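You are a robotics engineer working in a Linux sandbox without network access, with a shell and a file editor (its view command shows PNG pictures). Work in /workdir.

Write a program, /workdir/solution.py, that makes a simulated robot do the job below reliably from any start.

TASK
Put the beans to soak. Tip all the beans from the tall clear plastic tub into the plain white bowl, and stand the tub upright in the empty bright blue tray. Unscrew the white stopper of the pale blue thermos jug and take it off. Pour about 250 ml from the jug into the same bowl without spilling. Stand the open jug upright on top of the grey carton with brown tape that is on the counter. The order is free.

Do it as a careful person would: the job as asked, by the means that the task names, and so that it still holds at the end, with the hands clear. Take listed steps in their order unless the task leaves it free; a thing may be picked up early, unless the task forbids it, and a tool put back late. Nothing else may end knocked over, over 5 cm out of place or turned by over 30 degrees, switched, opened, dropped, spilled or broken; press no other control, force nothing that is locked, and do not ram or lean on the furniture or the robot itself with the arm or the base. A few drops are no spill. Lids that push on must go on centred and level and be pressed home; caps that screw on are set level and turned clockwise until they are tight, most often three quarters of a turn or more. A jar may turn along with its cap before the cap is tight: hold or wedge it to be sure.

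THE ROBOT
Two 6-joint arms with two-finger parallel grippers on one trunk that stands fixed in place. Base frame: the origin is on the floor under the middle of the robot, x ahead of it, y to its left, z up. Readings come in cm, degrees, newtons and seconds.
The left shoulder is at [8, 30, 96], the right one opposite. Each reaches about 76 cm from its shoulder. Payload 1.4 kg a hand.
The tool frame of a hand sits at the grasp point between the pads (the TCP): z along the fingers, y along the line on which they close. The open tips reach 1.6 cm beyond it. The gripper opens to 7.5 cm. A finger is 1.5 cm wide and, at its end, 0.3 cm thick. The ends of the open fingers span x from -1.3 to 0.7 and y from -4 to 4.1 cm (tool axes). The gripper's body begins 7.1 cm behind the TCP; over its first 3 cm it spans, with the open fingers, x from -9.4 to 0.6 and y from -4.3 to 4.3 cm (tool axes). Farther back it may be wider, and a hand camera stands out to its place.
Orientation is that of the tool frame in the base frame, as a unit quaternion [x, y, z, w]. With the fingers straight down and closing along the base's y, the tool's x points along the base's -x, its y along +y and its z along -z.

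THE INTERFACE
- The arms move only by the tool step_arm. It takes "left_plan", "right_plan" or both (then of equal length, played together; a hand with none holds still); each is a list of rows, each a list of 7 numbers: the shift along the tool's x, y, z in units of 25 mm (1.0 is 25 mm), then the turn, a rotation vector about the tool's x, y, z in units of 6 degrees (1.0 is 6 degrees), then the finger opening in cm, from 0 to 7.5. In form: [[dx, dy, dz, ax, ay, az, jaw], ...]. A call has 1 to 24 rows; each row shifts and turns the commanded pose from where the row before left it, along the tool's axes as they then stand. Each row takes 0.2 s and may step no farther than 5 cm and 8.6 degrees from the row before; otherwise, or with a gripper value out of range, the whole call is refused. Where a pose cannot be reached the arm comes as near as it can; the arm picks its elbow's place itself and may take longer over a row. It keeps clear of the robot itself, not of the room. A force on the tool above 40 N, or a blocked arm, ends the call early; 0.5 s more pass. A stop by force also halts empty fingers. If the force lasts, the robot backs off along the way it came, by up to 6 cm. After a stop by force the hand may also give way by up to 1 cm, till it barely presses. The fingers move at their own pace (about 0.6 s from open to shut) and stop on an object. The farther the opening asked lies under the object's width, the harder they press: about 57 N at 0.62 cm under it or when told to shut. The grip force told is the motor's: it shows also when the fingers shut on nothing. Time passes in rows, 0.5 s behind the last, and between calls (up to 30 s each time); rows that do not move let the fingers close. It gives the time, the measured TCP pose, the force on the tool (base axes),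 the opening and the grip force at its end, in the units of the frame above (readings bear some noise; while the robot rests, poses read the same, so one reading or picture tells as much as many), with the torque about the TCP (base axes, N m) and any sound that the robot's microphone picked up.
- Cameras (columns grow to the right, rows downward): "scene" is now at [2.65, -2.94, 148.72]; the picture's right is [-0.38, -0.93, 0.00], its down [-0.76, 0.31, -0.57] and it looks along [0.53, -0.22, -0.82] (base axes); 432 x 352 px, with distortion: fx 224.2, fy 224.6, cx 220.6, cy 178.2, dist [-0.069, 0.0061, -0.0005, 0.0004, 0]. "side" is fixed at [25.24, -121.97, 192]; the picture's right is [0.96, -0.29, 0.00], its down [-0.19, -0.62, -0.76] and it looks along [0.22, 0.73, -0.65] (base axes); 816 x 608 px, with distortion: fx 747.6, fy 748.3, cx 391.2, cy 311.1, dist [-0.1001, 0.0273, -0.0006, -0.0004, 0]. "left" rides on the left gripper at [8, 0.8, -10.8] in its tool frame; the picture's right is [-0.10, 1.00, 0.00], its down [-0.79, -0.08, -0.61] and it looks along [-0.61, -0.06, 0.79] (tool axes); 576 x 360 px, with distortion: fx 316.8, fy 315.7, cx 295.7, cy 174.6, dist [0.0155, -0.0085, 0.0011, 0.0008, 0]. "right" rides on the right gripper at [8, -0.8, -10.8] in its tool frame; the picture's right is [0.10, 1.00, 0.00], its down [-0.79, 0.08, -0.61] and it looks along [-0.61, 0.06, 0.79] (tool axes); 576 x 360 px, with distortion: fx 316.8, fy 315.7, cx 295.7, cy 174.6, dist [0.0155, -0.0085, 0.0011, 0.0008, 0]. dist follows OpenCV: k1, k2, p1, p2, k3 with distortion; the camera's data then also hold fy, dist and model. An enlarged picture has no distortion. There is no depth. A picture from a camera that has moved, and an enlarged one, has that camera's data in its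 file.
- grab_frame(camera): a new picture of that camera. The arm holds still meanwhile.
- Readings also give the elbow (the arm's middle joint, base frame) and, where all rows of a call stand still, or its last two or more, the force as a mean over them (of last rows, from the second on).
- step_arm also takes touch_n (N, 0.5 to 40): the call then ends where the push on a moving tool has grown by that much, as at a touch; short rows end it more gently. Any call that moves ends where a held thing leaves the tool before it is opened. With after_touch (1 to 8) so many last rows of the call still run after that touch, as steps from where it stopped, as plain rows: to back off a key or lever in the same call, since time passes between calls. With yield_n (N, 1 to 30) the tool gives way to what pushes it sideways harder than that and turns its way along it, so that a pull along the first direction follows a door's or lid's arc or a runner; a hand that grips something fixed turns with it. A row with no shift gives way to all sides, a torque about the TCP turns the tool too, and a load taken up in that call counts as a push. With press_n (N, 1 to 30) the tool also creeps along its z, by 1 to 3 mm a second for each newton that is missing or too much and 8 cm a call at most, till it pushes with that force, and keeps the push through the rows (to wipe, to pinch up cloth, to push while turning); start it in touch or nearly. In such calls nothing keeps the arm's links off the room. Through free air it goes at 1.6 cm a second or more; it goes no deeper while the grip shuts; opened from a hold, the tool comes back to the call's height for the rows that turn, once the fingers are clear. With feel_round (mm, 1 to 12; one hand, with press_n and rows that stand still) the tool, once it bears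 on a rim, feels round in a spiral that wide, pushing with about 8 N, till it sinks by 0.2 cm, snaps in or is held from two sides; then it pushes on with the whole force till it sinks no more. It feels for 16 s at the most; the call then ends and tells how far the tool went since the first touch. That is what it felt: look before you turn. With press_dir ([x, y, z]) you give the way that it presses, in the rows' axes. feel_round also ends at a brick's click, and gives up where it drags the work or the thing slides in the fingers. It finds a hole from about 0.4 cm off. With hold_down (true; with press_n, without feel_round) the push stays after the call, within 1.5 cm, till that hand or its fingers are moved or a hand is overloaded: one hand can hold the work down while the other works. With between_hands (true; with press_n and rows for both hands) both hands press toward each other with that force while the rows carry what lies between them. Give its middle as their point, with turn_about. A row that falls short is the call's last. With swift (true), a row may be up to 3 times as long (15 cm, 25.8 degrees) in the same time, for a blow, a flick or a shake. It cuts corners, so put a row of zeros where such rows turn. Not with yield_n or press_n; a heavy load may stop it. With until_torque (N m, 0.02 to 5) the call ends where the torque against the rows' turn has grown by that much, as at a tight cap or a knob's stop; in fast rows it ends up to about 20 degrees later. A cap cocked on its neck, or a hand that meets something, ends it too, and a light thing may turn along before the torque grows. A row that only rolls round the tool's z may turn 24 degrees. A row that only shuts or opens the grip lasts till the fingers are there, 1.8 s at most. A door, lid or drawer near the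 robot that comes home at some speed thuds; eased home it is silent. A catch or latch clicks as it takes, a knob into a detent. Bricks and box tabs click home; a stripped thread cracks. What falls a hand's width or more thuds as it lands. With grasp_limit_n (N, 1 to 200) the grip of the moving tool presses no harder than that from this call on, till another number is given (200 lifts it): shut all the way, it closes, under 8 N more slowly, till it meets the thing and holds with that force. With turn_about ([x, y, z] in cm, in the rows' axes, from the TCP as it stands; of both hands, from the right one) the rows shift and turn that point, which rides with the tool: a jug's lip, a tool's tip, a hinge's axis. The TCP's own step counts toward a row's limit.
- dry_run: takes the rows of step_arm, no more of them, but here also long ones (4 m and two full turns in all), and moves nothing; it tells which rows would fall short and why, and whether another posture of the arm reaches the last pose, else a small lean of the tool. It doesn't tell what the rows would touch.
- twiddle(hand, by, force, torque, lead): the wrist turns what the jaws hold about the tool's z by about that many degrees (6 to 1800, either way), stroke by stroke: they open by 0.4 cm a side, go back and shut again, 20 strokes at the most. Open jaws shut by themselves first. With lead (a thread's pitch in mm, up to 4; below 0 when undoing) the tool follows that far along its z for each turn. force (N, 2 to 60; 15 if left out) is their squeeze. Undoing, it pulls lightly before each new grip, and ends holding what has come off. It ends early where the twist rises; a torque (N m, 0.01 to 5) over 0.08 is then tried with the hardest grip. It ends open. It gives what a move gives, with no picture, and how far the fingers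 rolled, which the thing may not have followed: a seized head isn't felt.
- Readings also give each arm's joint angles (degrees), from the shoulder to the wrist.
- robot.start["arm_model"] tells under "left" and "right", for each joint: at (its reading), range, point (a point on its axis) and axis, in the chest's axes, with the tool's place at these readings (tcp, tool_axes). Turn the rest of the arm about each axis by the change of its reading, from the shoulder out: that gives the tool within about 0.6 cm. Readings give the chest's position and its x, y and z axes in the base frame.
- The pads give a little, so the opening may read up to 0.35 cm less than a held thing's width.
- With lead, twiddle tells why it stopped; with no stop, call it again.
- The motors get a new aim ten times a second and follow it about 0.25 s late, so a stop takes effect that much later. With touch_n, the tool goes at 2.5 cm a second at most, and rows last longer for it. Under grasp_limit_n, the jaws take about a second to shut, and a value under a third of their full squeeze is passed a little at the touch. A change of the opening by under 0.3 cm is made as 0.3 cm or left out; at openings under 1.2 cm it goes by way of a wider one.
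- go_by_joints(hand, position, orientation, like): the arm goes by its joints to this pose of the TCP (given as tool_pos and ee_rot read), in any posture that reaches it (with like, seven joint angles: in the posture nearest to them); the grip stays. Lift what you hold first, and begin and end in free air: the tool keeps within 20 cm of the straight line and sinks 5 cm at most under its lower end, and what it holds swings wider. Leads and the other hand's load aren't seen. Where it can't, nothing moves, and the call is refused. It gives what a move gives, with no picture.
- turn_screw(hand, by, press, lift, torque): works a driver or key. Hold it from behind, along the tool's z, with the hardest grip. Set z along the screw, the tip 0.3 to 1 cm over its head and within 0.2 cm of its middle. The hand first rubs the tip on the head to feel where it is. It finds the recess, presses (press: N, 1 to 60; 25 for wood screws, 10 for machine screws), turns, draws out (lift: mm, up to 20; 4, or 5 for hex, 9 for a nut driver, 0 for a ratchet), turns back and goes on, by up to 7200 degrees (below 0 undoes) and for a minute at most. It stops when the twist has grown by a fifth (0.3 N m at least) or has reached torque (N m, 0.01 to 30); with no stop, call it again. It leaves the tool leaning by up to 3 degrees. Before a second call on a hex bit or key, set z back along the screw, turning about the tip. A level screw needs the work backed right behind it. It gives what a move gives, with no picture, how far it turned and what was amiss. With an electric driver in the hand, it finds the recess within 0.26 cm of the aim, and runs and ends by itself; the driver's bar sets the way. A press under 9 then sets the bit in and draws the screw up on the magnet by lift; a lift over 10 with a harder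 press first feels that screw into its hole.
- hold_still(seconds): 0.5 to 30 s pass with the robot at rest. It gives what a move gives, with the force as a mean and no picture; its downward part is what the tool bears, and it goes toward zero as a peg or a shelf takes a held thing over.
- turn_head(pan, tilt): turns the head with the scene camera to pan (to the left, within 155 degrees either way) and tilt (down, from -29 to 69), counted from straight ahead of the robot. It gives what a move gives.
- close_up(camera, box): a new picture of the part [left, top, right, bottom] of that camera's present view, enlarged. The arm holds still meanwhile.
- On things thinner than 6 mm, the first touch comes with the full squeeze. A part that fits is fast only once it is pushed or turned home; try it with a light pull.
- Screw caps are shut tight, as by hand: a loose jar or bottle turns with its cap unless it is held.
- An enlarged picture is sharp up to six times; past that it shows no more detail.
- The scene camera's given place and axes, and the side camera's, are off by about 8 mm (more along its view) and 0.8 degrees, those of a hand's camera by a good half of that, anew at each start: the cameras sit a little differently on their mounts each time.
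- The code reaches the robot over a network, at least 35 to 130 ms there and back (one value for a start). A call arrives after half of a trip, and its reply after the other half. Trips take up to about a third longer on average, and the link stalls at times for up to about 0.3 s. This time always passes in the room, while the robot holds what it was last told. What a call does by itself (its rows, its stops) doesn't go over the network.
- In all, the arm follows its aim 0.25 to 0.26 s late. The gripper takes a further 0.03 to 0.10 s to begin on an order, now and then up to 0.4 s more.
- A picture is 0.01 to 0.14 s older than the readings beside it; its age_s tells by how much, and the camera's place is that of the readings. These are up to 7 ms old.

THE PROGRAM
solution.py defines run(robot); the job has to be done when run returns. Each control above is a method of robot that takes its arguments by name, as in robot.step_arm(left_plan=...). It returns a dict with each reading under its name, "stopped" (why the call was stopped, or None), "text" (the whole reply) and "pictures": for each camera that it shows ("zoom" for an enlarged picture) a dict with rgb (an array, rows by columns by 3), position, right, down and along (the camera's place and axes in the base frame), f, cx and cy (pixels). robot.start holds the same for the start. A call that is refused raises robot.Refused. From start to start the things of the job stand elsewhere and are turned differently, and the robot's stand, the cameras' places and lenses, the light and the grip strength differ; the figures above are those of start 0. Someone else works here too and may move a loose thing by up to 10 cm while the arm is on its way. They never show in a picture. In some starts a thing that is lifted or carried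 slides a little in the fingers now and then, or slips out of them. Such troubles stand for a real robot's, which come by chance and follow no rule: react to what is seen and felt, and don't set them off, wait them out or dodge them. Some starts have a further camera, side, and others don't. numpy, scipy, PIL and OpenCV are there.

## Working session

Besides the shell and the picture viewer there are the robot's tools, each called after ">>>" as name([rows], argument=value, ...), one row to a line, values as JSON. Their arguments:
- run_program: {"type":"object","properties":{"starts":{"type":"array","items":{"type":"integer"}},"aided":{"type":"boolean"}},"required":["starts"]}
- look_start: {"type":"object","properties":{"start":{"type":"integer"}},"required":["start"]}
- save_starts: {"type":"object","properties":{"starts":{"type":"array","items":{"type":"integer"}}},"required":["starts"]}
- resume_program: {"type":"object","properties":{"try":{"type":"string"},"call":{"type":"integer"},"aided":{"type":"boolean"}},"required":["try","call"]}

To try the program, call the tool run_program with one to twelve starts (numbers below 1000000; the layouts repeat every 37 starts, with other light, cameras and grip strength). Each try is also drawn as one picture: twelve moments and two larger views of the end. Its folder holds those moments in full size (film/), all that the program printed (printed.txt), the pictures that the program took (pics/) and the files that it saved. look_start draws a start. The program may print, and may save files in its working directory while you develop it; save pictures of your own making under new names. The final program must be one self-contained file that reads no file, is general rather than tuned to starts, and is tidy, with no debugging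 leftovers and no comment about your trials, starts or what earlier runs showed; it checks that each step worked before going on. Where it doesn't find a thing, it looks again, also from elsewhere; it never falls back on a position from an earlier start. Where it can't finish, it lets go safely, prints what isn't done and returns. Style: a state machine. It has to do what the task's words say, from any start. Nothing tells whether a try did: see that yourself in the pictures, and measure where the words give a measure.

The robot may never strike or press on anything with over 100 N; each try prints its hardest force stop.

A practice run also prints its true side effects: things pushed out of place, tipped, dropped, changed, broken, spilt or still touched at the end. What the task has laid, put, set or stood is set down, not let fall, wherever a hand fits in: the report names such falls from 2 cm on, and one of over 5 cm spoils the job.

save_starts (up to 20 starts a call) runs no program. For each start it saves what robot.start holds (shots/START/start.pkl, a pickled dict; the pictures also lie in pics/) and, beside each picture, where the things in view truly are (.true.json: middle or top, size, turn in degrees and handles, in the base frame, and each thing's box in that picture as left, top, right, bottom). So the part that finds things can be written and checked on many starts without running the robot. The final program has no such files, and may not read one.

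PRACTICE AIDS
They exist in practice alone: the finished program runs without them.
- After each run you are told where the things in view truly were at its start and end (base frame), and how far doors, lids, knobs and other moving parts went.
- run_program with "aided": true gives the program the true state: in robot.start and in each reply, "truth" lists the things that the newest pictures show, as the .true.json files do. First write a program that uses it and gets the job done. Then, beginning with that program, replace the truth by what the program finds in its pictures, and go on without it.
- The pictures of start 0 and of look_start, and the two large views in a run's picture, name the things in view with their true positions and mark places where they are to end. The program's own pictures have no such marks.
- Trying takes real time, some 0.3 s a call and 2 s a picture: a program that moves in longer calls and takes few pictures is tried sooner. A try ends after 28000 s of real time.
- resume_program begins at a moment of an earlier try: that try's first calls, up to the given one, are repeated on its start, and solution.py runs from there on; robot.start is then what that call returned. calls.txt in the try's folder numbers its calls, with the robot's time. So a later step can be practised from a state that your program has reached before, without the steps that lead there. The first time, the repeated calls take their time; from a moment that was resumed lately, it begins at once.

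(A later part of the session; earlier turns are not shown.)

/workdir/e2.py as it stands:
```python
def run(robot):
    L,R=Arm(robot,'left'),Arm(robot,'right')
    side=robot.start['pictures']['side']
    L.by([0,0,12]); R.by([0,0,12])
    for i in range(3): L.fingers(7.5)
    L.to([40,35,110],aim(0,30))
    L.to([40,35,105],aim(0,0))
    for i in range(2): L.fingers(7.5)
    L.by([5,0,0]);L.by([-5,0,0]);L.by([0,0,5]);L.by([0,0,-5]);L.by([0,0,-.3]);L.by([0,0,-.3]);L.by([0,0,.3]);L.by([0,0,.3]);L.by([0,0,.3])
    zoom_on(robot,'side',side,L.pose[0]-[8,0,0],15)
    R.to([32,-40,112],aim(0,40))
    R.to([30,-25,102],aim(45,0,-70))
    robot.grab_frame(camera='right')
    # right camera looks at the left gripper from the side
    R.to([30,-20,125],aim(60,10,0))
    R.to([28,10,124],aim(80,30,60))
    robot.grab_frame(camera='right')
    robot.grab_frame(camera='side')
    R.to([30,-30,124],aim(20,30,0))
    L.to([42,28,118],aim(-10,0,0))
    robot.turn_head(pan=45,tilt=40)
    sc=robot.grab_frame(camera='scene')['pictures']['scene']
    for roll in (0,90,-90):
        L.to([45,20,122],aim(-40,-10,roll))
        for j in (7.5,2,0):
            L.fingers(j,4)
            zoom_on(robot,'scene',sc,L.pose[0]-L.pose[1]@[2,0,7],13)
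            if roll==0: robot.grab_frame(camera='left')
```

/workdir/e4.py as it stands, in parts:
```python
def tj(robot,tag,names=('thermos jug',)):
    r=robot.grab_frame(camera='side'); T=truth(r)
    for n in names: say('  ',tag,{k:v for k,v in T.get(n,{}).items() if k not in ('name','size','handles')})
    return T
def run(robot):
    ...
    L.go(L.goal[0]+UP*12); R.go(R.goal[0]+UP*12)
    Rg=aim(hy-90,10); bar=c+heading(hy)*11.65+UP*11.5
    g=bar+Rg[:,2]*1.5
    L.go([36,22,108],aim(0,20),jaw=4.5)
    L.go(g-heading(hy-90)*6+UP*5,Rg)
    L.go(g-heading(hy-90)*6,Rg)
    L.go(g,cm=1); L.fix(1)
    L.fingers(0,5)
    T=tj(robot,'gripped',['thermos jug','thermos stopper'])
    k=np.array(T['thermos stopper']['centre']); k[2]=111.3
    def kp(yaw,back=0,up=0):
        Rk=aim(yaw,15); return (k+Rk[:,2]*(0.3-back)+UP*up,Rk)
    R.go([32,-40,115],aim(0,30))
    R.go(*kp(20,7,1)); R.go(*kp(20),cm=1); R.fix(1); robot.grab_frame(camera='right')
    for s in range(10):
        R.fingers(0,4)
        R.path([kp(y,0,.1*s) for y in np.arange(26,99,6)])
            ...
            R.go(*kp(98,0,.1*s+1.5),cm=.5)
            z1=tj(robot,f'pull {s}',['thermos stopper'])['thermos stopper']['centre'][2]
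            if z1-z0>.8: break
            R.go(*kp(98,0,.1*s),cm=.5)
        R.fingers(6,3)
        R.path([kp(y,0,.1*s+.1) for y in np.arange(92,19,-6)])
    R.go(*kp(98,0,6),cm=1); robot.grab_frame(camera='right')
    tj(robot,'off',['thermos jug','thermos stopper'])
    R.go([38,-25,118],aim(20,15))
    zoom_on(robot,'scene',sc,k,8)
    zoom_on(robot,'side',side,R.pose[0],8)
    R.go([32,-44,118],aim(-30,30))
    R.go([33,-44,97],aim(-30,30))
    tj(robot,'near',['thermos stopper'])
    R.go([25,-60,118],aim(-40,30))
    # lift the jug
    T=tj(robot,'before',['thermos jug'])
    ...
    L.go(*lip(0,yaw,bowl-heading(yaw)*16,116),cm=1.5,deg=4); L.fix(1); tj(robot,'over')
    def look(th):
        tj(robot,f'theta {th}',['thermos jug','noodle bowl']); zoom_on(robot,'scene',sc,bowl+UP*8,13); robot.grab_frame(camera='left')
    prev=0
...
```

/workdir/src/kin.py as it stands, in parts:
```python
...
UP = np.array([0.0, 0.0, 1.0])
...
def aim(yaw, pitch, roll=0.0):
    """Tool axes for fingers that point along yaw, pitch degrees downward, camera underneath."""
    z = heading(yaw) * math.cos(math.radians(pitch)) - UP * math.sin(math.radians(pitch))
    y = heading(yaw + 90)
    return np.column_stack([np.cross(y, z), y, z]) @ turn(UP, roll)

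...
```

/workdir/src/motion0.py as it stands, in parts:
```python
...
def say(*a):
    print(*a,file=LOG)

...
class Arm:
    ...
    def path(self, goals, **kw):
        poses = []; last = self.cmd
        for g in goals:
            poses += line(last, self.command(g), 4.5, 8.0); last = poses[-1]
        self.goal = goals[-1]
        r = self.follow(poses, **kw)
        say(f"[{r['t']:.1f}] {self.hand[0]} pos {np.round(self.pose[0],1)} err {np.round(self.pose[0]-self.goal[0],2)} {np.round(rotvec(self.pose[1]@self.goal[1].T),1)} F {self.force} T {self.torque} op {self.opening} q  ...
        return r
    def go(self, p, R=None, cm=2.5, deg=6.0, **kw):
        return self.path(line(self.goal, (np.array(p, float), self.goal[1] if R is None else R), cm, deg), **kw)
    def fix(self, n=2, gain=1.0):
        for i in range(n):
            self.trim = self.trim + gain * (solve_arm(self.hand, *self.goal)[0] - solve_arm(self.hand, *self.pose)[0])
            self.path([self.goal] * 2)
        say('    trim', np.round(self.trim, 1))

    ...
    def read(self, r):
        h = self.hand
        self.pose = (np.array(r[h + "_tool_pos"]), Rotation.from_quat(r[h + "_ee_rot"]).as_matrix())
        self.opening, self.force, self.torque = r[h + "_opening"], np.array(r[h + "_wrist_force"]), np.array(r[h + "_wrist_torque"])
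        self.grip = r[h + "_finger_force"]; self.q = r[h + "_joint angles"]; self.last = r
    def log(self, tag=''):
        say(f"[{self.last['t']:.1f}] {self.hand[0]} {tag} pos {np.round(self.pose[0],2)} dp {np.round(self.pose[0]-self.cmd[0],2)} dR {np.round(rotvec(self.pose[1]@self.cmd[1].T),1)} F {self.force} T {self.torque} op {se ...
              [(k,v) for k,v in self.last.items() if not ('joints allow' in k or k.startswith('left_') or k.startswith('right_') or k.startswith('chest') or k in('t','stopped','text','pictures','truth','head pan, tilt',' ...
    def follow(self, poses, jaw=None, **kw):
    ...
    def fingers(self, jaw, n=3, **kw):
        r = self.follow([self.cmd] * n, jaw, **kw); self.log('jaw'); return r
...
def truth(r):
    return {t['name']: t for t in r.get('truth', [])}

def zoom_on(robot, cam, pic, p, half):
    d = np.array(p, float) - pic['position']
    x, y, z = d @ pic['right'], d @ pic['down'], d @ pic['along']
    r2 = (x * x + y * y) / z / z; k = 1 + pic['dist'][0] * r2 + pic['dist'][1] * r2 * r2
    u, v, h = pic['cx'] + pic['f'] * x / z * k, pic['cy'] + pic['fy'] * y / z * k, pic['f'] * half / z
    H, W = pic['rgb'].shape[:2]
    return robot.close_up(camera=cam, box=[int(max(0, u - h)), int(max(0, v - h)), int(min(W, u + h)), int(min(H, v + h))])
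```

```bash
cd /workdir; D=$(ls -d runs/* | tail -1); sed -e 's/stop None \[\]//' $D/log.txt | grep -v ' jaw ' | cut -c1-190 | tail -n +8
```

```text
    trim [-0.2  0.7 -0.3 -1.2 -0.1 -0.4]
   gripped {'centre': [45.4, 3.7, 97.2], 'yaw': 108.0, 'tilt': 3, 'foot_top_z': [84.6, 109.9]}
   gripped {'centre': [46.3, 1.5, 109.6], 'yaw': 108.0, 'tilt': 3, 'foot_top_z': [107.1, 112.0]}
[16.9] r pos [ 32.  -40.1 115.2] err [-0.03 -0.1   0.15] [0.  0.3 0.2] F [-0.5 -4.3  5.2] T [0.05 0.07 0.07] op 7.5 q [-36.3 -28.7 102.7  52.1  59.  -20.4]  
[20.9] r pos [ 39.8  -1.  113.9] err [-0.38 -0.29 -0.11] [-0.1  0.5  0.1] F [-2.  -5.1 -3.6] T [-0.03 -0.01  0.11] op 7.5 q [ 50.2  -6.6 104.3  10.1 119.    8.9]  
[23.1] r pos [ 46.2   1.5 111.2] err [-0.38 -0.14 -0.07] [-0.1  0.4 -0.1] F [-5.8 -5.4 -3.4] T [-0.05  0.08 -0.05] op 7.5 q [ 45.2   6.3  98.1   2.6 114.3   7.3]  
[24.1] r pos [ 46.5   1.6 111.3] err [-0.03  0.03  0.09] [ 0.1  0.3 -0.1] F [-2.9 -2.8 -1.9] T [ 0.02  0.01 -0.03] op 7.5 q [ 45.    7.   97.1   2.6 114.1   7.2]  
    trim [-0.3  0.6 -0.5 -0.6 -0.3 -0.4]
[29.3] r pos [ 46.6   1.5 111.9] err [ 0.33 -0.26  0.68] [ 0.8  0.5 -0.7] F [-6.8  0.1 -0.1] T [ 0.11  0.38 -0.07] op 3.59 q [ 21.3  33.3  53.1  50.   19.7 -44.2]  
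   stroke 0 {'centre': [46.9, 1.5, 109.6], 'yaw': -174.0, 'tilt': 3, 'foot_top_z': [107.2, 112.0]}
[34.1] r pos [ 46.8   1.4 111.7] err [ 0.27 -0.17  0.42] [ 0.2 -0.8  0.5] F [-2.9 -3.9 -2.2] T [ 0.   -0.09  0.02] op 6.01 q [ 44.4   6.6  97.5   1.1 113.2   6.1]  
[38.9] r pos [ 46.8   1.2 112.1] err [ 0.57 -0.56  0.81] [ 0.5  0.2 -0.9] F [-8.   0.  -0.2] T [ 0.11  0.39 -0.15] op 3.7 q [ 20.9  33.9  51.4  51.6  19.9 -44.9]  
   stroke 1 {'centre': [47.1, 1.7, 109.7], 'yaw': -98.0, 'tilt': 3, 'foot_top_z': [107.3, 112.2]}
[43.6] r pos [ 46.9   1.4 111.9] err [ 0.3  -0.19  0.49] [ 0.3 -0.9  0.4] F [-2.4 -3.1 -2.6] T [ 0.02 -0.04  0.06] op 5.98 q [ 44.3   6.6  97.3   1.4 113.1   6.1]  
[48.5] r pos [ 46.9   1.2 112.1] err [ 0.62 -0.58  0.72] [ 0.6 -0.1 -1.3] F [-8.3 -1.2 -0.2] T [ 0.17  0.45 -0.15] op 3.67 q [ 20.9  33.5  52.1  50.9  20.1 -44.7]  
   stroke 2 {'centre': [47.2, 1.8, 109.8], 'yaw': -21.0, 'tilt': 3, 'foot_top_z': [107.3, 112.3]}
[53.2] r pos [ 46.9   1.4 111.7] err [ 0.3  -0.2   0.17] [ 0.2 -0.7  0.1] F [ 0.3 -2.  -1.5] T [-0.03 -0.06  0.05] op 5.96 q [ 44.4   6.8  97.4   1.4 113.5   6.3]  
[58.1] r pos [ 47.    1.1 112. ] err [ 0.73 -0.65  0.48] [ 0.4  0.  -1.2] F [-8.  -0.9  0.2] T [ 0.14  0.29 -0.09] op 3.7 q [ 20.8  34.   51.3  51.8  20.2 -45.3]  
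   stroke 3 {'centre': [47.3, 1.8, 109.9], 'yaw': 54.0, 'tilt': 3, 'foot_top_z': [107.4, 112.4]}
[59.4] r pos [ 47.    1.2 112.1] err [ 0.78 -0.61 -0.92] [-0.4  0.2 -0.7] F [-10.3  -1.6  -5.7] T [ 0.23 -0.15  0.12] op 3.7 q [ 20.9  36.6  45.9  57.1  20.4 -47.4]  
   pull 3 {'centre': [47.3, 1.9, 109.9], 'yaw': 55.0, 'tilt': 3, 'foot_top_z': [107.4, 112.4]}
[60.8] r pos [ 46.9   1.1 112. ] err [ 0.67 -0.68  0.52] [ 0.2 -0.2 -1.1] F [ 6.5 -0.3  6.4] T [-0.22  0.26 -0.06] op 3.7 q [ 20.8  34.3  50.5  52.8  20.2 -46. ]  
[65.4] r pos [ 46.8   1.3 112.1] err [ 0.27 -0.26  0.45] [ 0.4 -0.9  0.2] F [-3.1 -3.2 -2.1] T [-0.02  0.    0.05] op 5.98 q [ 44.4   6.5  97.    1.8 113.5   6.2]  
[70.3] r pos [ 47.    1.  112.4] err [ 0.75 -0.76  0.76] [ 0.6  0.  -1.7] F [ 3.8 -1.1  3. ] T [-0.01  0.32 -0.07] op 3.67 q [ 20.7  33.3  52.1  50.5  20.3 -44.1]  
   stroke 4 {'centre': [47.3, 1.8, 110.0], 'yaw': 130.0, 'tilt': 3, 'foot_top_z': [107.5, 112.4]}
[71.7] r pos [ 47.1   1.1 112.4] err [ 0.8  -0.72 -0.71] [-0.   0.1 -1.1] F [-6.4 -1.6 -6.9] T [ 0.21 -0.09  0.05] op 3.67 q [ 20.7  35.8  46.9  55.8  20.2 -46.4]  
   pull 4 {'centre': [47.3, 1.9, 110.0], 'yaw': 131.0, 'tilt': 3, 'foot_top_z': [107.5, 112.4]}
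[73.0] r pos [ 47.    1.1 112.4] err [ 0.76 -0.73  0.73] [ 0.5 -0.1 -1.5] F [ 0.1 -1.2  2.3] T [-0.09  0.27 -0.18] op 3.67 q [ 20.7  34.   50.6  52.1  20.3 -45. ]  
[77.6] r pos [ 46.8   1.4 112.3] err [ 0.25 -0.24  0.54] [ 0.3 -0.8  0.3] F [-4.8 -5.1 -3.9] T [ 0.09 -0.08  0.  ] op 5.96 q [ 44.4   6.5  96.5   2.4 113.3   6.3]  
[82.5] r pos [ 47.    1.  112.5] err [ 0.76 -0.81  0.78] [ 0.7 -0.4 -1.9] F [-7.9 -0.9 -1. ] T [ 0.12  0.39 -0.18] op 3.65 q [ 20.6  33.2  51.9  50.6  20.3 -44.2]  
   stroke 5 {'centre': [47.3, 1.9, 110.1], 'yaw': -155.0, 'tilt': 3, 'foot_top_z': [107.6, 112.5]}
[83.8] r pos [ 47.    1.  112.6] err [ 0.79 -0.77 -0.61] [-0.1 -0.2 -1. ] F [-6.3 -1.9 -5.6] T [0.19 0.01 0.03] op 3.65 q [ 20.7  35.7  46.4  56.2  20.3 -46.8]  
   pull 5 {'centre': [47.3, 1.9, 110.1], 'yaw': -154.0, 'tilt': 3, 'foot_top_z': [107.6, 112.5]}
[85.2] r pos [ 47.    1.  112.5] err [ 0.74 -0.79  0.81] [ 0.5 -0.4 -1.5] F [ 6.8 -1.5  7.1] T [-0.28  0.31 -0.15] op 3.65 q [ 20.7  33.6  50.8  51.9  20.3 -45. ]  
[89.8] r pos [ 46.9   1.3 112.2] err [ 0.29 -0.3   0.43] [ 0.3 -0.8  0.2] F [-2.4 -2.9 -2.6] T [ 0.05 -0.07  0.06] op 5.94 q [ 44.3   6.5  96.6   2.3 113.3   6.2]  
[94.6] r pos [ 47.    1.  112.6] err [ 0.73 -0.77  0.74] [ 0.6 -0.4 -1.8] F [-6.5  0.2 -0.7] T [ 0.07  0.36 -0.14] op 3.67 q [ 20.7  33.4  51.3  51.2  20.4 -44.4]  
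   stroke 6 {'centre': [47.3, 1.9, 110.1], 'yaw': -79.0, 'tilt': 3, 'foot_top_z': [107.7, 112.5]}
[96.0] r pos [ 47.1   1.1 112.6] err [ 0.8  -0.7  -0.68] [-0.1 -0.2 -1.1] F [-12.7  -1.5  -7.7] T [ 0.4  -0.13  0.  ] op 3.67 q [ 20.8  36.1  45.6  56.9  20.5 -46.9]  
   pull 6 {'centre': [47.3, 1.9, 110.1], 'yaw': -78.0, 'tilt': 3, 'foot_top_z': [107.7, 112.5]}
[97.3] r pos [ 46.9   1.  112.6] err [ 0.67 -0.79  0.78] [ 0.4 -0.6 -1.4] F [9.7 0.1 7.3] T [-0.31  0.32 -0.1 ] op 3.67 q [ 20.7  33.8  50.2  52.8  20.4 -45.6]  
[101.9] r pos [ 46.8   1.3 112.4] err [ 0.2  -0.3   0.48] [ 0.3 -0.8  0.3] F [ 0.7 -1.1  0.6] T [-0.07  0.02  0.09] op 5.96 q [ 44.4   6.4  96.3   2.7 113.4   6.2]  
[106.8] r pos [ 47.    1.  112.8] err [ 0.7  -0.75  0.87] [ 0.4 -2.4 -1.3] F [ 6.6 -1.1  5.2] T [-0.19  0.03 -0.07] op 3.65 q [ 20.9  33.1  51.   51.9  21.  -46.5]  
   stroke 7 {'centre': [47.3, 1.9, 110.2], 'yaw': -3.0, 'tilt': 4, 'foot_top_z': [107.7, 112.8]}
[108.1] r pos [ 47.    1.2 113.4] err [ 0.73 -0.59 -0.04] [-0.  -1.5 -1. ] F [-6.8 -0.7 -4.4] T [-0.01 -0.12 -0.03] op 3.65 q [ 21.1  35.6  44.8  56.7  21.  -46.8]  
   pull 7 {'centre': [47.3, 2.1, 110.8], 'yaw': -3.0, 'tilt': 4, 'foot_top_z': [108.3, 113.3]}
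[109.4] r pos [ 47.    1.1 112.7] err [ 0.69 -0.69  0.8 ] [ 0.5 -0.6 -1.3] F [ 7.8 -0.4  7.2] T [-0.24  0.34 -0.1 ] op 3.65 q [ 20.8  34.   49.7  52.7  20.3 -45.4]  
[114.1] r pos [ 46.8   1.2 112.5] err [ 0.18 -0.41  0.45] [ 0.5 -0.8  0.4] F [-3.6 -4.  -3.6] T [-0.01 -0.06  0.09] op 5.96 q [ 44.2   6.1  96.5   2.7 113.    6.3]  
[119.0] r pos [ 49.6   1.  112.7] err [ 3.35 -0.78  0.71] [-1.4 -8.2 -5.6] F [7.1 5.6 3.9] T [-0.12  0.23 -1.1 ] op 3.59 q [ 20.9  34.   49.5  47.3  26.5 -46.1]  
   stroke 8 {'centre': [50.1, 3.2, 110.2], 'yaw': 32.0, 'tilt': 4, 'foot_top_z': [107.7, 112.7]}
[120.4] r pos [ 49.8   1.1 112.8] err [ 3.51 -0.68 -0.76] [-2.  -7.9 -4.9] F [-2.8  3.2 -6.3] T [ 0.06 -0.27 -0.82] op 3.57 q [ 20.9  36.6  44.3  51.8  26.5 -47.7]  
   pull 8 {'centre': [50.2, 3.3, 110.2], 'yaw': 32.0, 'tilt': 3, 'foot_top_z': [107.7, 112.7]}
[121.7] r pos [ 49.8   1.1 112.7] err [ 3.5  -0.67  0.66] [-0.3 -8.7 -4.4] F [11.9  4.2  5. ] T [-0.05  0.18 -0.57] op 3.57 q [ 20.6  34.7  49.2  46.9  24.9 -47. ]  
[126.3] r pos [ 46.7   1.1 112.6] err [ 0.16 -0.5   0.49] [ 0.  -0.9  0.4] F [-2.6 -2.6  0.3] T [0.02 0.   0.02] op 5.96 q [ 44.2   6.1  96.2   3.2 113.    6. ]  
[131.4] r pos [ 46.4   1.5 112.4] err [ 0.13 -0.31  0.33] [ 0.6 -1.2 -0.1] F [-9.7 -0.1 -5.1] T [-0.04 -0.04 -0.04] op 0.0 q [ 21.4  33.6  50.8  53.1  20.  -47. ]  
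   stroke 9 {'centre': [51.0, 4.2, 110.2], 'yaw': 15.0, 'tilt': 4, 'foot_top_z': [107.7, 112.7]}
[132.7] r pos [ 46.4   1.4 114. ] err [ 0.16 -0.37  0.38] [ 0.5 -1.4 -0.1] F [-7.2 -0.2 -3.2] T [-0.02 -0.03 -0.03] op 0.0 q [ 21.4  35.9  43.2  58.4  20.  -47.2]  
   pull 9 {'centre': [51.0, 4.2, 110.2], 'yaw': 15.0, 'tilt': 4, 'foot_top_z': [107.7, 112.7]}
[134.1] r pos [ 46.8   1.5 111.4] err [ 0.52 -0.28 -0.7 ] [-0.1  0.3 -0.2] F [6.2 1.1 2.6] T [-0.07  0.05 -0.02] op 0.0 q [ 21.3  35.5  49.5  54.4  20.  -47.3]  
[138.9] r pos [ 46.8   1.1 112.7] err [ 0.21 -0.51  0.52] [ 0.3 -0.8  0.2] F [-3.1 -4.2 -3.8] T [ 0.06 -0.09  0.01] op 6.05 q [ 44.2   6.1  95.9   3.3 113.2   6.2]  
```

```bash
cd /workdir; cat > e5.py <<'E'
import time
def run(robot):
    say('begin',time.strftime('%X'))
    L,R=Arm(robot,'left'),Arm(robot,'right')
    def T(tag,f):
        t=time.time(); r=f(); say(tag,round(time.time()-t,2)); return r
    T('hold5',lambda:robot.hold_still(seconds=5))
    T('move',lambda:L.go([L.goal[0][0],L.goal[0][1],100],cm=.6))
    T('move1',lambda:L.fingers(7.5,1))
    for c in ('scene','left','side','scene','left'): T(c,lambda:robot.grab_frame(camera=c))
    for c in ('scene','left','scene'): T('zoom '+c,lambda:robot.close_up(camera=c,box=[100,100,200,200]))
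    say('end',time.strftime('%X'))
E
cat src/kin.py src/motion0.py e5.py > solution.py
```

```text
(no output)
```

>>> run_program(starts=[1,4,5,6,7,9])

```text
start 1: the program ran to its end; ended at 12 s after 11 calls; force stops 0; side effects: none; picture: runs/007_start1/film.png
truly, at the start (base frame, cm): bean tub middle [50.7, -47.7, 90.5], turned -157.0 degrees; noodle bowl middle [50.1, -25.0, 89.2], turned -78.0 degrees; blue tray top [87.9, -25.4, 85.3], turned -83.0 degrees; thermos jug middle [43.3, 8.4, 97.1], turned 52.0 degrees; spare straw carton middle [73.7, 8.6, 89.5], turned -97.0 degrees; tool drawer middle [50.6, -53.8, 70.4], slid to 0.0 (shut 0.0, open 33.0); thermos stopper middle [41.5, 6.0, 109.3], turned 52.0 degrees; bag drawer middle [50.7, 54.0, 70.5], slid to 0.0 (shut 0.0, open 33.0); sponge middle [62.0, 53.0, 86.6]; kettle switch middle [61.6, -60.2, 88.8], turned to 0.0 degrees (shut 0.0, open 14.0); stock drawer middle [50.6, 2.7, 70.4], slid to 0.0 (shut 0.0, open 33.0); large preserved egg middle [48.8, 70.4, 92.5], turned -95.0 degrees; small preserved egg middle [53.7, 71.7, 87.2], turned 90.0 degrees; kettle middle [71.5, -61.3, 96.4], turned -110.0 degrees; kettle base middle [72.6, -58.3, 86.1], turned -110.0 degrees
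truly, at the end (base frame, cm): bean tub middle [50.7, -47.7, 90.5], turned -157.0 degrees; noodle bowl middle [50.1, -25.0, 89.2], turned -78.0 degrees; blue tray top [87.9, -25.4, 85.3], turned -83.0 degrees; thermos jug middle [43.3, 8.4, 97.1], turned 52.0 degrees; spare straw carton middle [73.7, 8.6, 89.5], turned -97.0 degrees; thermos stopper middle [41.5, 6.0, 109.3], turned 52.0 degrees; tool drawer middle [50.6, -53.8, 70.4], slid to 0.0 (shut 0.0, open 33.0); kettle switch middle [61.6, -60.2, 88.8], turned to 0.0 degrees (shut 0.0, open 14.0); sponge middle [62.0, 53.0, 86.6]; bag drawer middle [50.7, 54.0, 70.5], slid to 0.0 (shut 0.0, open 33.0); stock drawer middle [50.6, 2.7, 70.4], slid to 0.0 (shut 0.0, open 33.0); large preserved egg middle [48.8, 70.4, 92.5], turned -95.0 degrees; kettle middle [71.5, -61.3, 96.4], turned -110.0 degrees; kettle base middle [72.6, -58.3, 86.1], turned -110.0 degrees
truly, parts that move: tool drawer slides from 0 (shut) to 330 (open) mm: 0 at the start, 0 to 0 on the way, 0 at the end; bag drawer slides from 0 (shut) to 330 (open) mm: 0 at the start, 0 to 0 on the way, 0 at the end; kettle switch turns from 0 (shut) to 14 (open) degrees: 0 at the start, 0 to 0 on the way, 0 at the end; stock drawer slides from 0 (shut) to 330 (open) mm: 0 at the start, 0 to 0 on the way, 0 at the end

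start 4: the program ran to its end; ended at 12 s after 11 calls; force stops 0; side effects: none; picture: runs/007_start4/film.png
truly, at the start (base frame, cm): bean tub middle [35.2, -48.1, 90.5], turned -16.0 degrees; noodle bowl middle [45.3, -18.4, 89.2], turned -118.0 degrees; blue tray top [79.0, -19.0, 85.3], turned 0.0 degrees; thermos jug middle [42.0, 15.7, 97.1], turned 53.0 degrees; spare straw carton middle [72.4, 13.1, 89.5], turned 110.0 degrees; thermos stopper middle [40.2, 13.3, 109.3], turned 53.0 degrees; stock drawer middle [50.6, 12.7, 70.4], slid to 0.0 (shut 0.0, open 33.0); kettle switch middle [61.6, -50.2, 88.8], turned to 0.0 degrees (shut 0.0, open 14.0); tool drawer middle [50.6, -43.8, 70.4], slid to 0.0 (shut 0.0, open 33.0); sponge middle [62.0, 63.0, 86.6]
truly, at the end (base frame, cm): bean tub middle [35.2, -48.1, 90.5], turned -16.0 degrees; noodle bowl middle [45.3, -18.4, 89.2], turned -118.0 degrees; blue tray top [79.0, -19.0, 85.3], turned 0.0 degrees; thermos jug middle [42.0, 15.7, 97.1], turned 53.0 degrees; spare straw carton middle [72.4, 13.1, 89.5], turned 110.0 degrees; thermos stopper middle [40.2, 13.3, 109.3], turned 53.0 degrees; stock drawer middle [50.6, 12.7, 70.4], slid to 0.0 (shut 0.0, open 33.0); kettle switch middle [61.6, -50.2, 88.8], turned to 0.0 degrees (shut 0.0, open 14.0); tool drawer middle [50.6, -43.8, 70.4], slid to 0.0 (shut 0.0, open 33.0); sponge middle [62.0, 63.0, 86.6]
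truly, parts that move: stock drawer slides from 0 (shut) to 330 (open) mm: 0 at the start, 0 to 0 on the way, 0 at the end; kettle switch turns from 0 (shut) to 14 (open) degrees: 0 at the start, 0 to 0 on the way, 0 at the end; tool drawer slides from 0 (shut) to 330 (open) mm: 0 at the start, 0 to 0 on the way, 0 at the end

start 5: the program ran to its end; ended at 12 s after 11 calls; force stops 0; side effects: none; picture: runs/007_start5/film.png
truly, at the start (base frame, cm): bean tub middle [37.6, -44.5, 90.5], turned 175.0 degrees; noodle bowl middle [50.4, -12.8, 89.2], turned -80.0 degrees; blue tray top [79.0, -19.0, 85.3], turned 0.0 degrees; thermos jug middle [45.0, 18.7, 97.1], turned 104.0 degrees; spare straw carton middle [67.8, 24.0, 89.5], turned -96.0 degrees; thermos stopper middle [45.7, 15.8, 109.3], turned 104.0 degrees; stock drawer middle [50.6, 12.7, 70.4], slid to 0.0 (shut 0.0, open 33.0); kettle switch middle [61.6, -50.2, 88.8], turned to 0.0 degrees (shut 0.0, open 14.0); tool drawer middle [50.6, -43.8, 70.4], slid to 0.0 (shut 0.0, open 33.0); bag drawer middle [50.7, 64.0, 70.5], slid to 0.0 (shut 0.0, open 33.0)
truly, at the end (base frame, cm): bean tub middle [37.6, -44.5, 90.5], turned 175.0 degrees; noodle bowl middle [50.4, -12.8, 89.2], turned -80.0 degrees; blue tray top [79.0, -19.0, 85.3], turned 0.0 degrees; thermos jug middle [45.0, 18.7, 97.1], turned 104.0 degrees; spare straw carton middle [67.8, 24.0, 89.5], turned -96.0 degrees; thermos stopper middle [45.7, 15.8, 109.3], turned 104.0 degrees; kettle switch middle [61.6, -50.2, 88.8], turned to 0.0 degrees (shut 0.0, open 14.0); tool drawer middle [50.6, -43.8, 70.4], slid to 0.0 (shut 0.0, open 33.0); stock drawer middle [50.6, 12.7, 70.4], slid to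 0.0 (shut 0.0, open 33.0)
truly, parts that move: stock drawer slides from 0 (shut) to 330 (open) mm: 0 at the start, 0 to 0 on the way, 0 at the end; kettle switch turns from 0 (shut) to 14 (open) degrees: 0 at the start, 0 to 0 on the way, 0 at the end; tool drawer slides from 0 (shut) to 330 (open) mm: 0 at the start, 0 to 0 on the way, 0 at the end; bag drawer slides from 0 (shut) to 330 (open) mm: 0 at the start, 0 to 0 on the way, 0 at the end

start 6: the program ran to its end; ended at 11 s after 11 calls; force stops 0; side effects: none; picture: runs/007_start6/film.png
truly, at the start (base frame, cm): bean tub middle [52.4, -32.1, 90.5], turned 113.0 degrees; noodle bowl middle [40.8, -11.2, 89.2], turned 161.0 degrees; blue tray top [79.0, -9.0, 85.3], turned 0.0 degrees; thermos jug middle [48.3, 25.2, 97.1], turned 179.0 degrees; spare straw carton middle [82.1, 18.2, 89.5], turned -178.0 degrees; tool drawer middle [50.6, -33.8, 70.4], slid to 0.0 (shut 0.0, open 33.0); stock drawer middle [50.6, 22.7, 70.4], slid to 0.0 (shut 0.0, open 33.0); thermos stopper middle [51.3, 25.2, 109.3], turned 179.0 degrees; kettle switch middle [61.6, -40.2, 88.8], turned to 0.0 degrees (shut 0.0, open 14.0); sponge middle [62.0, 73.0, 86.6]; kettle middle [71.5, -41.3, 96.4], turned -110.0 degrees; kettle base middle [72.6, -38.3, 86.1], turned -110.0 degrees
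truly, at the end (base frame, cm): bean tub middle [52.4, -32.1, 90.5], turned 113.0 degrees; noodle bowl middle [40.8, -11.2, 89.2], turned 161.0 degrees; blue tray top [79.0, -9.0, 85.3], turned 0.0 degrees; thermos jug middle [48.3, 25.2, 97.1], turned 179.0 degrees; spare straw carton middle [82.1, 18.2, 89.5], turned -178.0 degrees; thermos stopper middle [51.3, 25.2, 109.3], turned 179.0 degrees; tool drawer middle [50.6, -33.8, 70.4], slid to 0.0 (shut 0.0, open 33.0); kettle switch middle [61.6, -40.2, 88.8], turned to 0.0 degrees (shut 0.0, open 14.0); stock drawer middle [50.6, 22.7, 70.4], slid to 0.0 (shut 0.0, open 33.0); sponge middle [62.0, 73.0, 86.6]; kettle middle [71.5, -41.3, 96.4], turned -110.0 degrees; kettle base middle [72.6, -38.3, 86.1], turned -110.0 degrees
truly, parts that move: tool drawer slides from 0 (shut) to 330 (open) mm: 0 at the start, 0 to 0 on the way, 0 at the end; stock drawer slides from 0 (shut) to 330 (open) mm: 0 at the start, 0 to 0 on the way, 0 at the end; kettle switch turns from 0 (shut) to 14 (open) degrees: 0 at the start, 0 to 0 on the way, 0 at the end

start 7: the program ran to its end; ended at 12 s after 11 calls; force stops 0; side effects: none; picture: runs/007_start7/film.png
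truly, at the start (base frame, cm): bean tub middle [44.5, -52.6, 90.5], turned -109.0 degrees; noodle bowl middle [49.5, -20.1, 89.2], turned 57.0 degrees; blue tray top [87.2, -15.1, 85.3], turned 80.0 degrees; thermos jug middle [37.4, 10.2, 97.1], turned 169.0 degrees; spare straw carton middle [79.5, 11.7, 89.5], turned -2.0 degrees; stock drawer middle [50.6, 12.7, 70.4], slid to 0.0 (shut 0.0, open 33.0); thermos stopper middle [40.3, 9.7, 109.3], turned 169.0 degrees; tool drawer middle [50.6, -43.8, 70.4], slid to 0.0 (shut 0.0, open 33.0); kettle switch middle [61.6, -50.2, 88.8], turned to 0.0 degrees (shut 0.0, open 14.0); sponge middle [62.0, 63.0, 86.6]; kettle middle [71.5, -51.3, 96.4], turned -110.0 degrees; kettle base middle [72.6, -48.3, 86.1], turned -110.0 degrees
truly, at the end (base frame, cm): bean tub middle [44.5, -52.6, 90.5], turned -109.0 degrees; noodle bowl middle [49.5, -20.1, 89.2], turned 57.0 degrees; blue tray top [87.2, -15.1, 85.3], turned 80.0 degrees; thermos jug middle [37.4, 10.2, 97.1], turned 169.0 degrees; spare straw carton middle [79.5, 11.7, 89.5], turned -2.0 degrees; thermos stopper middle [40.3, 9.7, 109.3], turned 169.0 degrees; tool drawer middle [50.6, -43.8, 70.4], slid to 0.0 (shut 0.0, open 33.0); kettle switch middle [61.6, -50.2, 88.8], turned to 0.0 degrees (shut 0.0, open 14.0); stock drawer middle [50.6, 12.7, 70.4], slid to 0.0 (shut 0.0, open 33.0); sponge middle [62.0, 63.0, 86.6]; kettle middle [71.5, -51.3, 96.4], turned -110.0 degrees; kettle base middle [72.6, -48.3, 86.1], turned -110.0 degrees
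truly, parts that move: stock drawer slides from 0 (shut) to 330 (open) mm: 0 at the start, 0 to 0 on the way, 0 at the end; tool drawer slides from 0 (shut) to 330 (open) mm: 0 at the start, 0 to 0 on the way, 0 at the end; kettle switch turns from 0 (shut) to 14 (open) degrees: 0 at the start, 0 to 0 on the way, 0 at the end

start 9: the program ran to its end; ended at 11 s after 11 calls; force stops 0; side effects: none; picture: runs/007_start9/film.png
truly, at the start (base frame, cm): bean tub middle [51.1, -39.0, 90.5], turned 153.0 degrees; noodle bowl middle [49.7, -14.2, 89.2], turned 46.0 degrees; blue tray top [81.6, -13.4, 85.3], turned 94.0 degrees; thermos jug middle [40.9, 15.7, 97.1], turned -51.0 degrees; spare straw carton middle [70.3, 17.2, 89.5], turned -71.0 degrees; tool drawer middle [50.6, -43.8, 70.4], slid to 0.0 (shut 0.0, open 33.0); kettle switch middle [61.6, -50.2, 88.8], turned to 0.0 degrees (shut 0.0, open 14.0); thermos stopper middle [39.0, 18.0, 109.3], turned -51.0 degrees; sponge middle [62.0, 63.0, 86.6]; stock drawer middle [50.6, 12.7, 70.4], slid to 0.0 (shut 0.0, open 33.0); kettle middle [71.5, -51.3, 96.4], turned -110.0 degrees; kettle base middle [72.6, -48.3, 86.1], turned -110.0 degrees; large preserved egg middle [48.8, 80.4, 92.5], turned -95.0 degrees; small preserved egg middle [53.7, 81.7, 87.2], turned 90.0 degrees; kettle lid middle [72.5, -48.7, 106.5], turned to -0.0 degrees (shut 0.0, open 82.0)
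truly, at the end (base frame, cm): bean tub middle [51.1, -39.0, 90.5], turned 153.0 degrees; noodle bowl middle [49.7, -14.2, 89.2], turned 46.0 degrees; blue tray top [81.6, -13.4, 85.3], turned 94.0 degrees; thermos jug middle [40.9, 15.7, 97.1], turned -51.0 degrees; spare straw carton middle [70.3, 17.2, 89.5], turned -71.0 degrees; thermos stopper middle [39.0, 18.0, 109.3], turned -51.0 degrees; tool drawer middle [50.6, -43.8, 70.4], slid to 0.0 (shut 0.0, open 33.0); kettle switch middle [61.6, -50.2, 88.8], turned to 0.0 degrees (shut 0.0, open 14.0); sponge middle [62.0, 63.0, 86.6]; kettle middle [71.5, -51.3, 96.4], turned -110.0 degrees; kettle base middle [72.6, -48.3, 86.1], turned -110.0 degrees; large preserved egg middle [48.8, 80.4, 92.5], turned -95.0 degrees; stock drawer middle [50.6, 12.7, 70.4], slid to 0.0 (shut 0.0, open 33.0); kettle lid middle [72.5, -48.7, 106.5], turned to -0.0 degrees (shut 0.0, open 82.0)
truly, parts that move: tool drawer slides from 0 (shut) to 330 (open) mm: 0 at the start, 0 to 0 on the way, 0 at the end; kettle switch turns from 0 (shut) to 14 (open) degrees: 0 at the start, 0 to 0 on the way, 0 at the end; stock drawer slides from 0 (shut) to 330 (open) mm: 0 at the start, 0 to 0 on the way, 0 at the end; kettle lid turns from 0 (shut) to 82 (open) degrees: -0 at the start, -0 to -0 on the way, -0 at the end
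```

```bash
cd /workdir; for D in $(ls -d runs/* | tail -6); do grep -v pos $D/log.txt | tr '\n' ';'; echo; done
```

```text
begin 20:15:49;hold5 7.2;move 7.08;move1 1.17;scene 1.31;left 1.23;side 1.38;scene 0.81;left 0.71;zoom scene 1.41;zoom left 0.74;zoom scene 0.57;end 20:16:13;
begin 20:15:43;hold5 6.66;move 6.85;move1 1.19;scene 1.55;left 1.07;side 1.84;scene 0.88;left 0.92;zoom scene 0.84;zoom left 0.8;zoom scene 0.85;end 20:16:06;
begin 20:15:43;hold5 6.99;move 7.0;move1 1.21;scene 1.58;left 1.35;side 1.9;scene 0.7;left 0.99;zoom scene 0.75;zoom left 0.79;zoom scene 0.9;end 20:16:07;
begin 20:15:41;hold5 6.67;move 6.69;move1 1.05;scene 1.56;left 0.94;side 1.58;scene 0.68;left 0.77;zoom scene 0.84;zoom left 0.83;zoom scene 0.71;end 20:16:03;
begin 20:16:31;hold5 6.03;move 6.52;move1 1.07;scene 1.36;left 0.96;side 1.56;scene 0.76;left 0.79;zoom scene 0.64;zoom left 0.73;zoom scene 0.7;end 20:16:52;
begin 20:16:25;hold5 5.97;move 6.56;move1 1.07;scene 1.19;left 1.03;side 1.67;scene 0.7;left 0.66;zoom scene 0.53;zoom left 0.56;zoom scene 0.71;end 20:16:45;
```

```bash
cd /workdir; python3 - <<'E'
s=open('e4.py').read()
a=s.index("    T=tj(robot,'gripped'"); b=s.index("    R.go([38,-25,118]")
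s=s[:a]+'''    for i in range(3):
        L.cmd_goal=None
        L.follow([(L.cmd[0]+(L.pose[0]-L.cmd[0])*.8, L.pose[1])]*2); L.log('relax')
    T=tj(robot,'gripped',['thermos jug','thermos stopper'])
    k=np.array(T['thermos stopper']['centre']); k[2]=111.3
    def kp(yaw,back=0,up=0):
        Rk=aim(yaw,15); return (k+Rk[:,2]*(0.3-back)+UP*up,Rk)
    R.go([32,-40,115],aim(0,30))
    R.go(*kp(12,7,1)); R.go(*kp(12),cm=1); R.fix(1)
    for s in range(7):
        R.fingers(3,1)
        R.path([kp(y,0,.1*s) for y in np.arange(19,97,7)])
        if s==6: break
        R.fingers(5.5,1)
        R.path([kp(y,0,.1*s+.1) for y in np.arange(89,11,-7)])
    R.go(*kp(96,0,4),cm=1); robot.grab_frame(camera='right')
    tj(robot,'off',['thermos jug','thermos stopper'])
    R.go(*kp(60,0,7))
'''+s[b:]
s=s.replace("def look(th):\n        tj(robot,f'theta {th}',['thermos jug','noodle bowl']); zoom_on(robot,'scene',sc,bowl+UP*8,13)","def look(th):\n        r=zoom_on(robot,'scene',sc,bowl+UP*8,14); say('  theta',th,{k:v for k,v in truth(r).get('thermos jug',{}).items() if k not in ('name','size')})")
open('e4.py','w').write(s)
E
cat src/kin.py src/motion0.py e4.py > solution.py
```

```text
(no output)
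```

>>> run_program(starts=[0], aided=true)

```text
start 0: the program crashed; ended at 133 s after 82 calls; force stops 0; side effects: thermos tipped; thermos/cap is still touched; thermos is still touched; picture: runs/008_start0/film.png
truly, at the start (base frame, cm): bean tub middle [39.2, -58.2, 90.5], turned 23.0 degrees; noodle bowl middle [48.4, -33.1, 89.2], turned -16.0 degrees; blue tray top [86.9, -23.8, 85.3], turned 86.0 degrees; thermos jug middle [45.4, 3.0, 97.1], turned 108.0 degrees; spare straw carton middle [67.1, 8.0, 89.5], turned -101.0 degrees; bag drawer middle [50.7, 54.0, 70.5], slid to 0.0 (shut 0.0, open 33.0); sponge middle [62.0, 53.0, 86.6]; tool drawer middle [50.6, -53.8, 70.4], slid to 0.0 (shut 0.0, open 33.0); stock drawer middle [50.6, 2.7, 70.4], slid to 0.0 (shut 0.0, open 33.0); thermos stopper middle [46.3, 0.2, 109.3], turned 108.0 degrees; kettle switch middle [61.6, -60.2, 88.8], turned to 0.0 degrees (shut 0.0, open 14.0)
truly, at the end (base frame, cm): bean tub middle [39.2, -58.2, 90.5], turned 23.0 degrees; noodle bowl middle [48.4, -33.1, 89.2], turned -16.0 degrees; blue tray top [86.9, -23.8, 85.3], turned 86.0 degrees; thermos jug middle [49.4, -16.0, 107.3], turned 47.0 degrees; spare straw carton middle [67.1, 8.0, 89.5], turned -101.0 degrees; thermos stopper middle [25.2, -59.9, 115.2], turned -178.0 degrees; blue tray middle [86.9, -23.8, 88.7], turned 86.0 degrees
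truly, parts that move: bag drawer slides from 0 (shut) to 330 (open) mm: 0 at the start, 0 to 0 on the way, 0 at the end; tool drawer slides from 0 (shut) to 330 (open) mm: 0 at the start, 0 to 0 on the way, 0 at the end; stock drawer slides from 0 (shut) to 330 (open) mm: 0 at the start, 0 to 0 on the way, 0 at the end; kettle switch turns from 0 (shut) to 14 (open) degrees: 0 at the start, 0 to 0 on the way, 0 at the end; kettle lid turns from 0 (shut) to 82 (open) degrees: -0 at the start, -0 to -0 on the way, -0 at the end
Traceback (most recent call last):
  File "solution.py", line 254, in run
    L.path([lip(t,yaw,bowl-heading(yaw)*np.interp(t,[0,50],[16,3]),np.interp(t,[0,30,50,70,90],[116,113,107,102,99.5])) for t in np.linspace(prev,th,2+int((th-prev)/3))[1:]])
    ~~~~~~^^^^^^^^^^^^^^^^^^^^^^^^^^^^^^^^^^^^^^^^^^^^^^^^^^^^^^^^^^^^^^^^^^^^^^^^^^^^^^^^^^^^^^^^^^^^^^^^^^^^^^^^^^^^^^^^^^^^^^^^^^^^^^^^^^^^^^^^^^^^^^^^^^^^^^^^^^^^^^^^^^^^
  File "solution.py", line 123, in path
    poses += line(last, self.command(g), 4.5, 8.0); last = poses[-1]
                        ~~~~~~~~~~~~^^^
  File "solution.py", line 115, in command
    q = solve_arm(self.hand, *goal)[0]
        ~~~~~~~~~~~~~~~~~~~~~~~~~~~^^^
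TypeError: 'NoneType' object is not subscriptable
```

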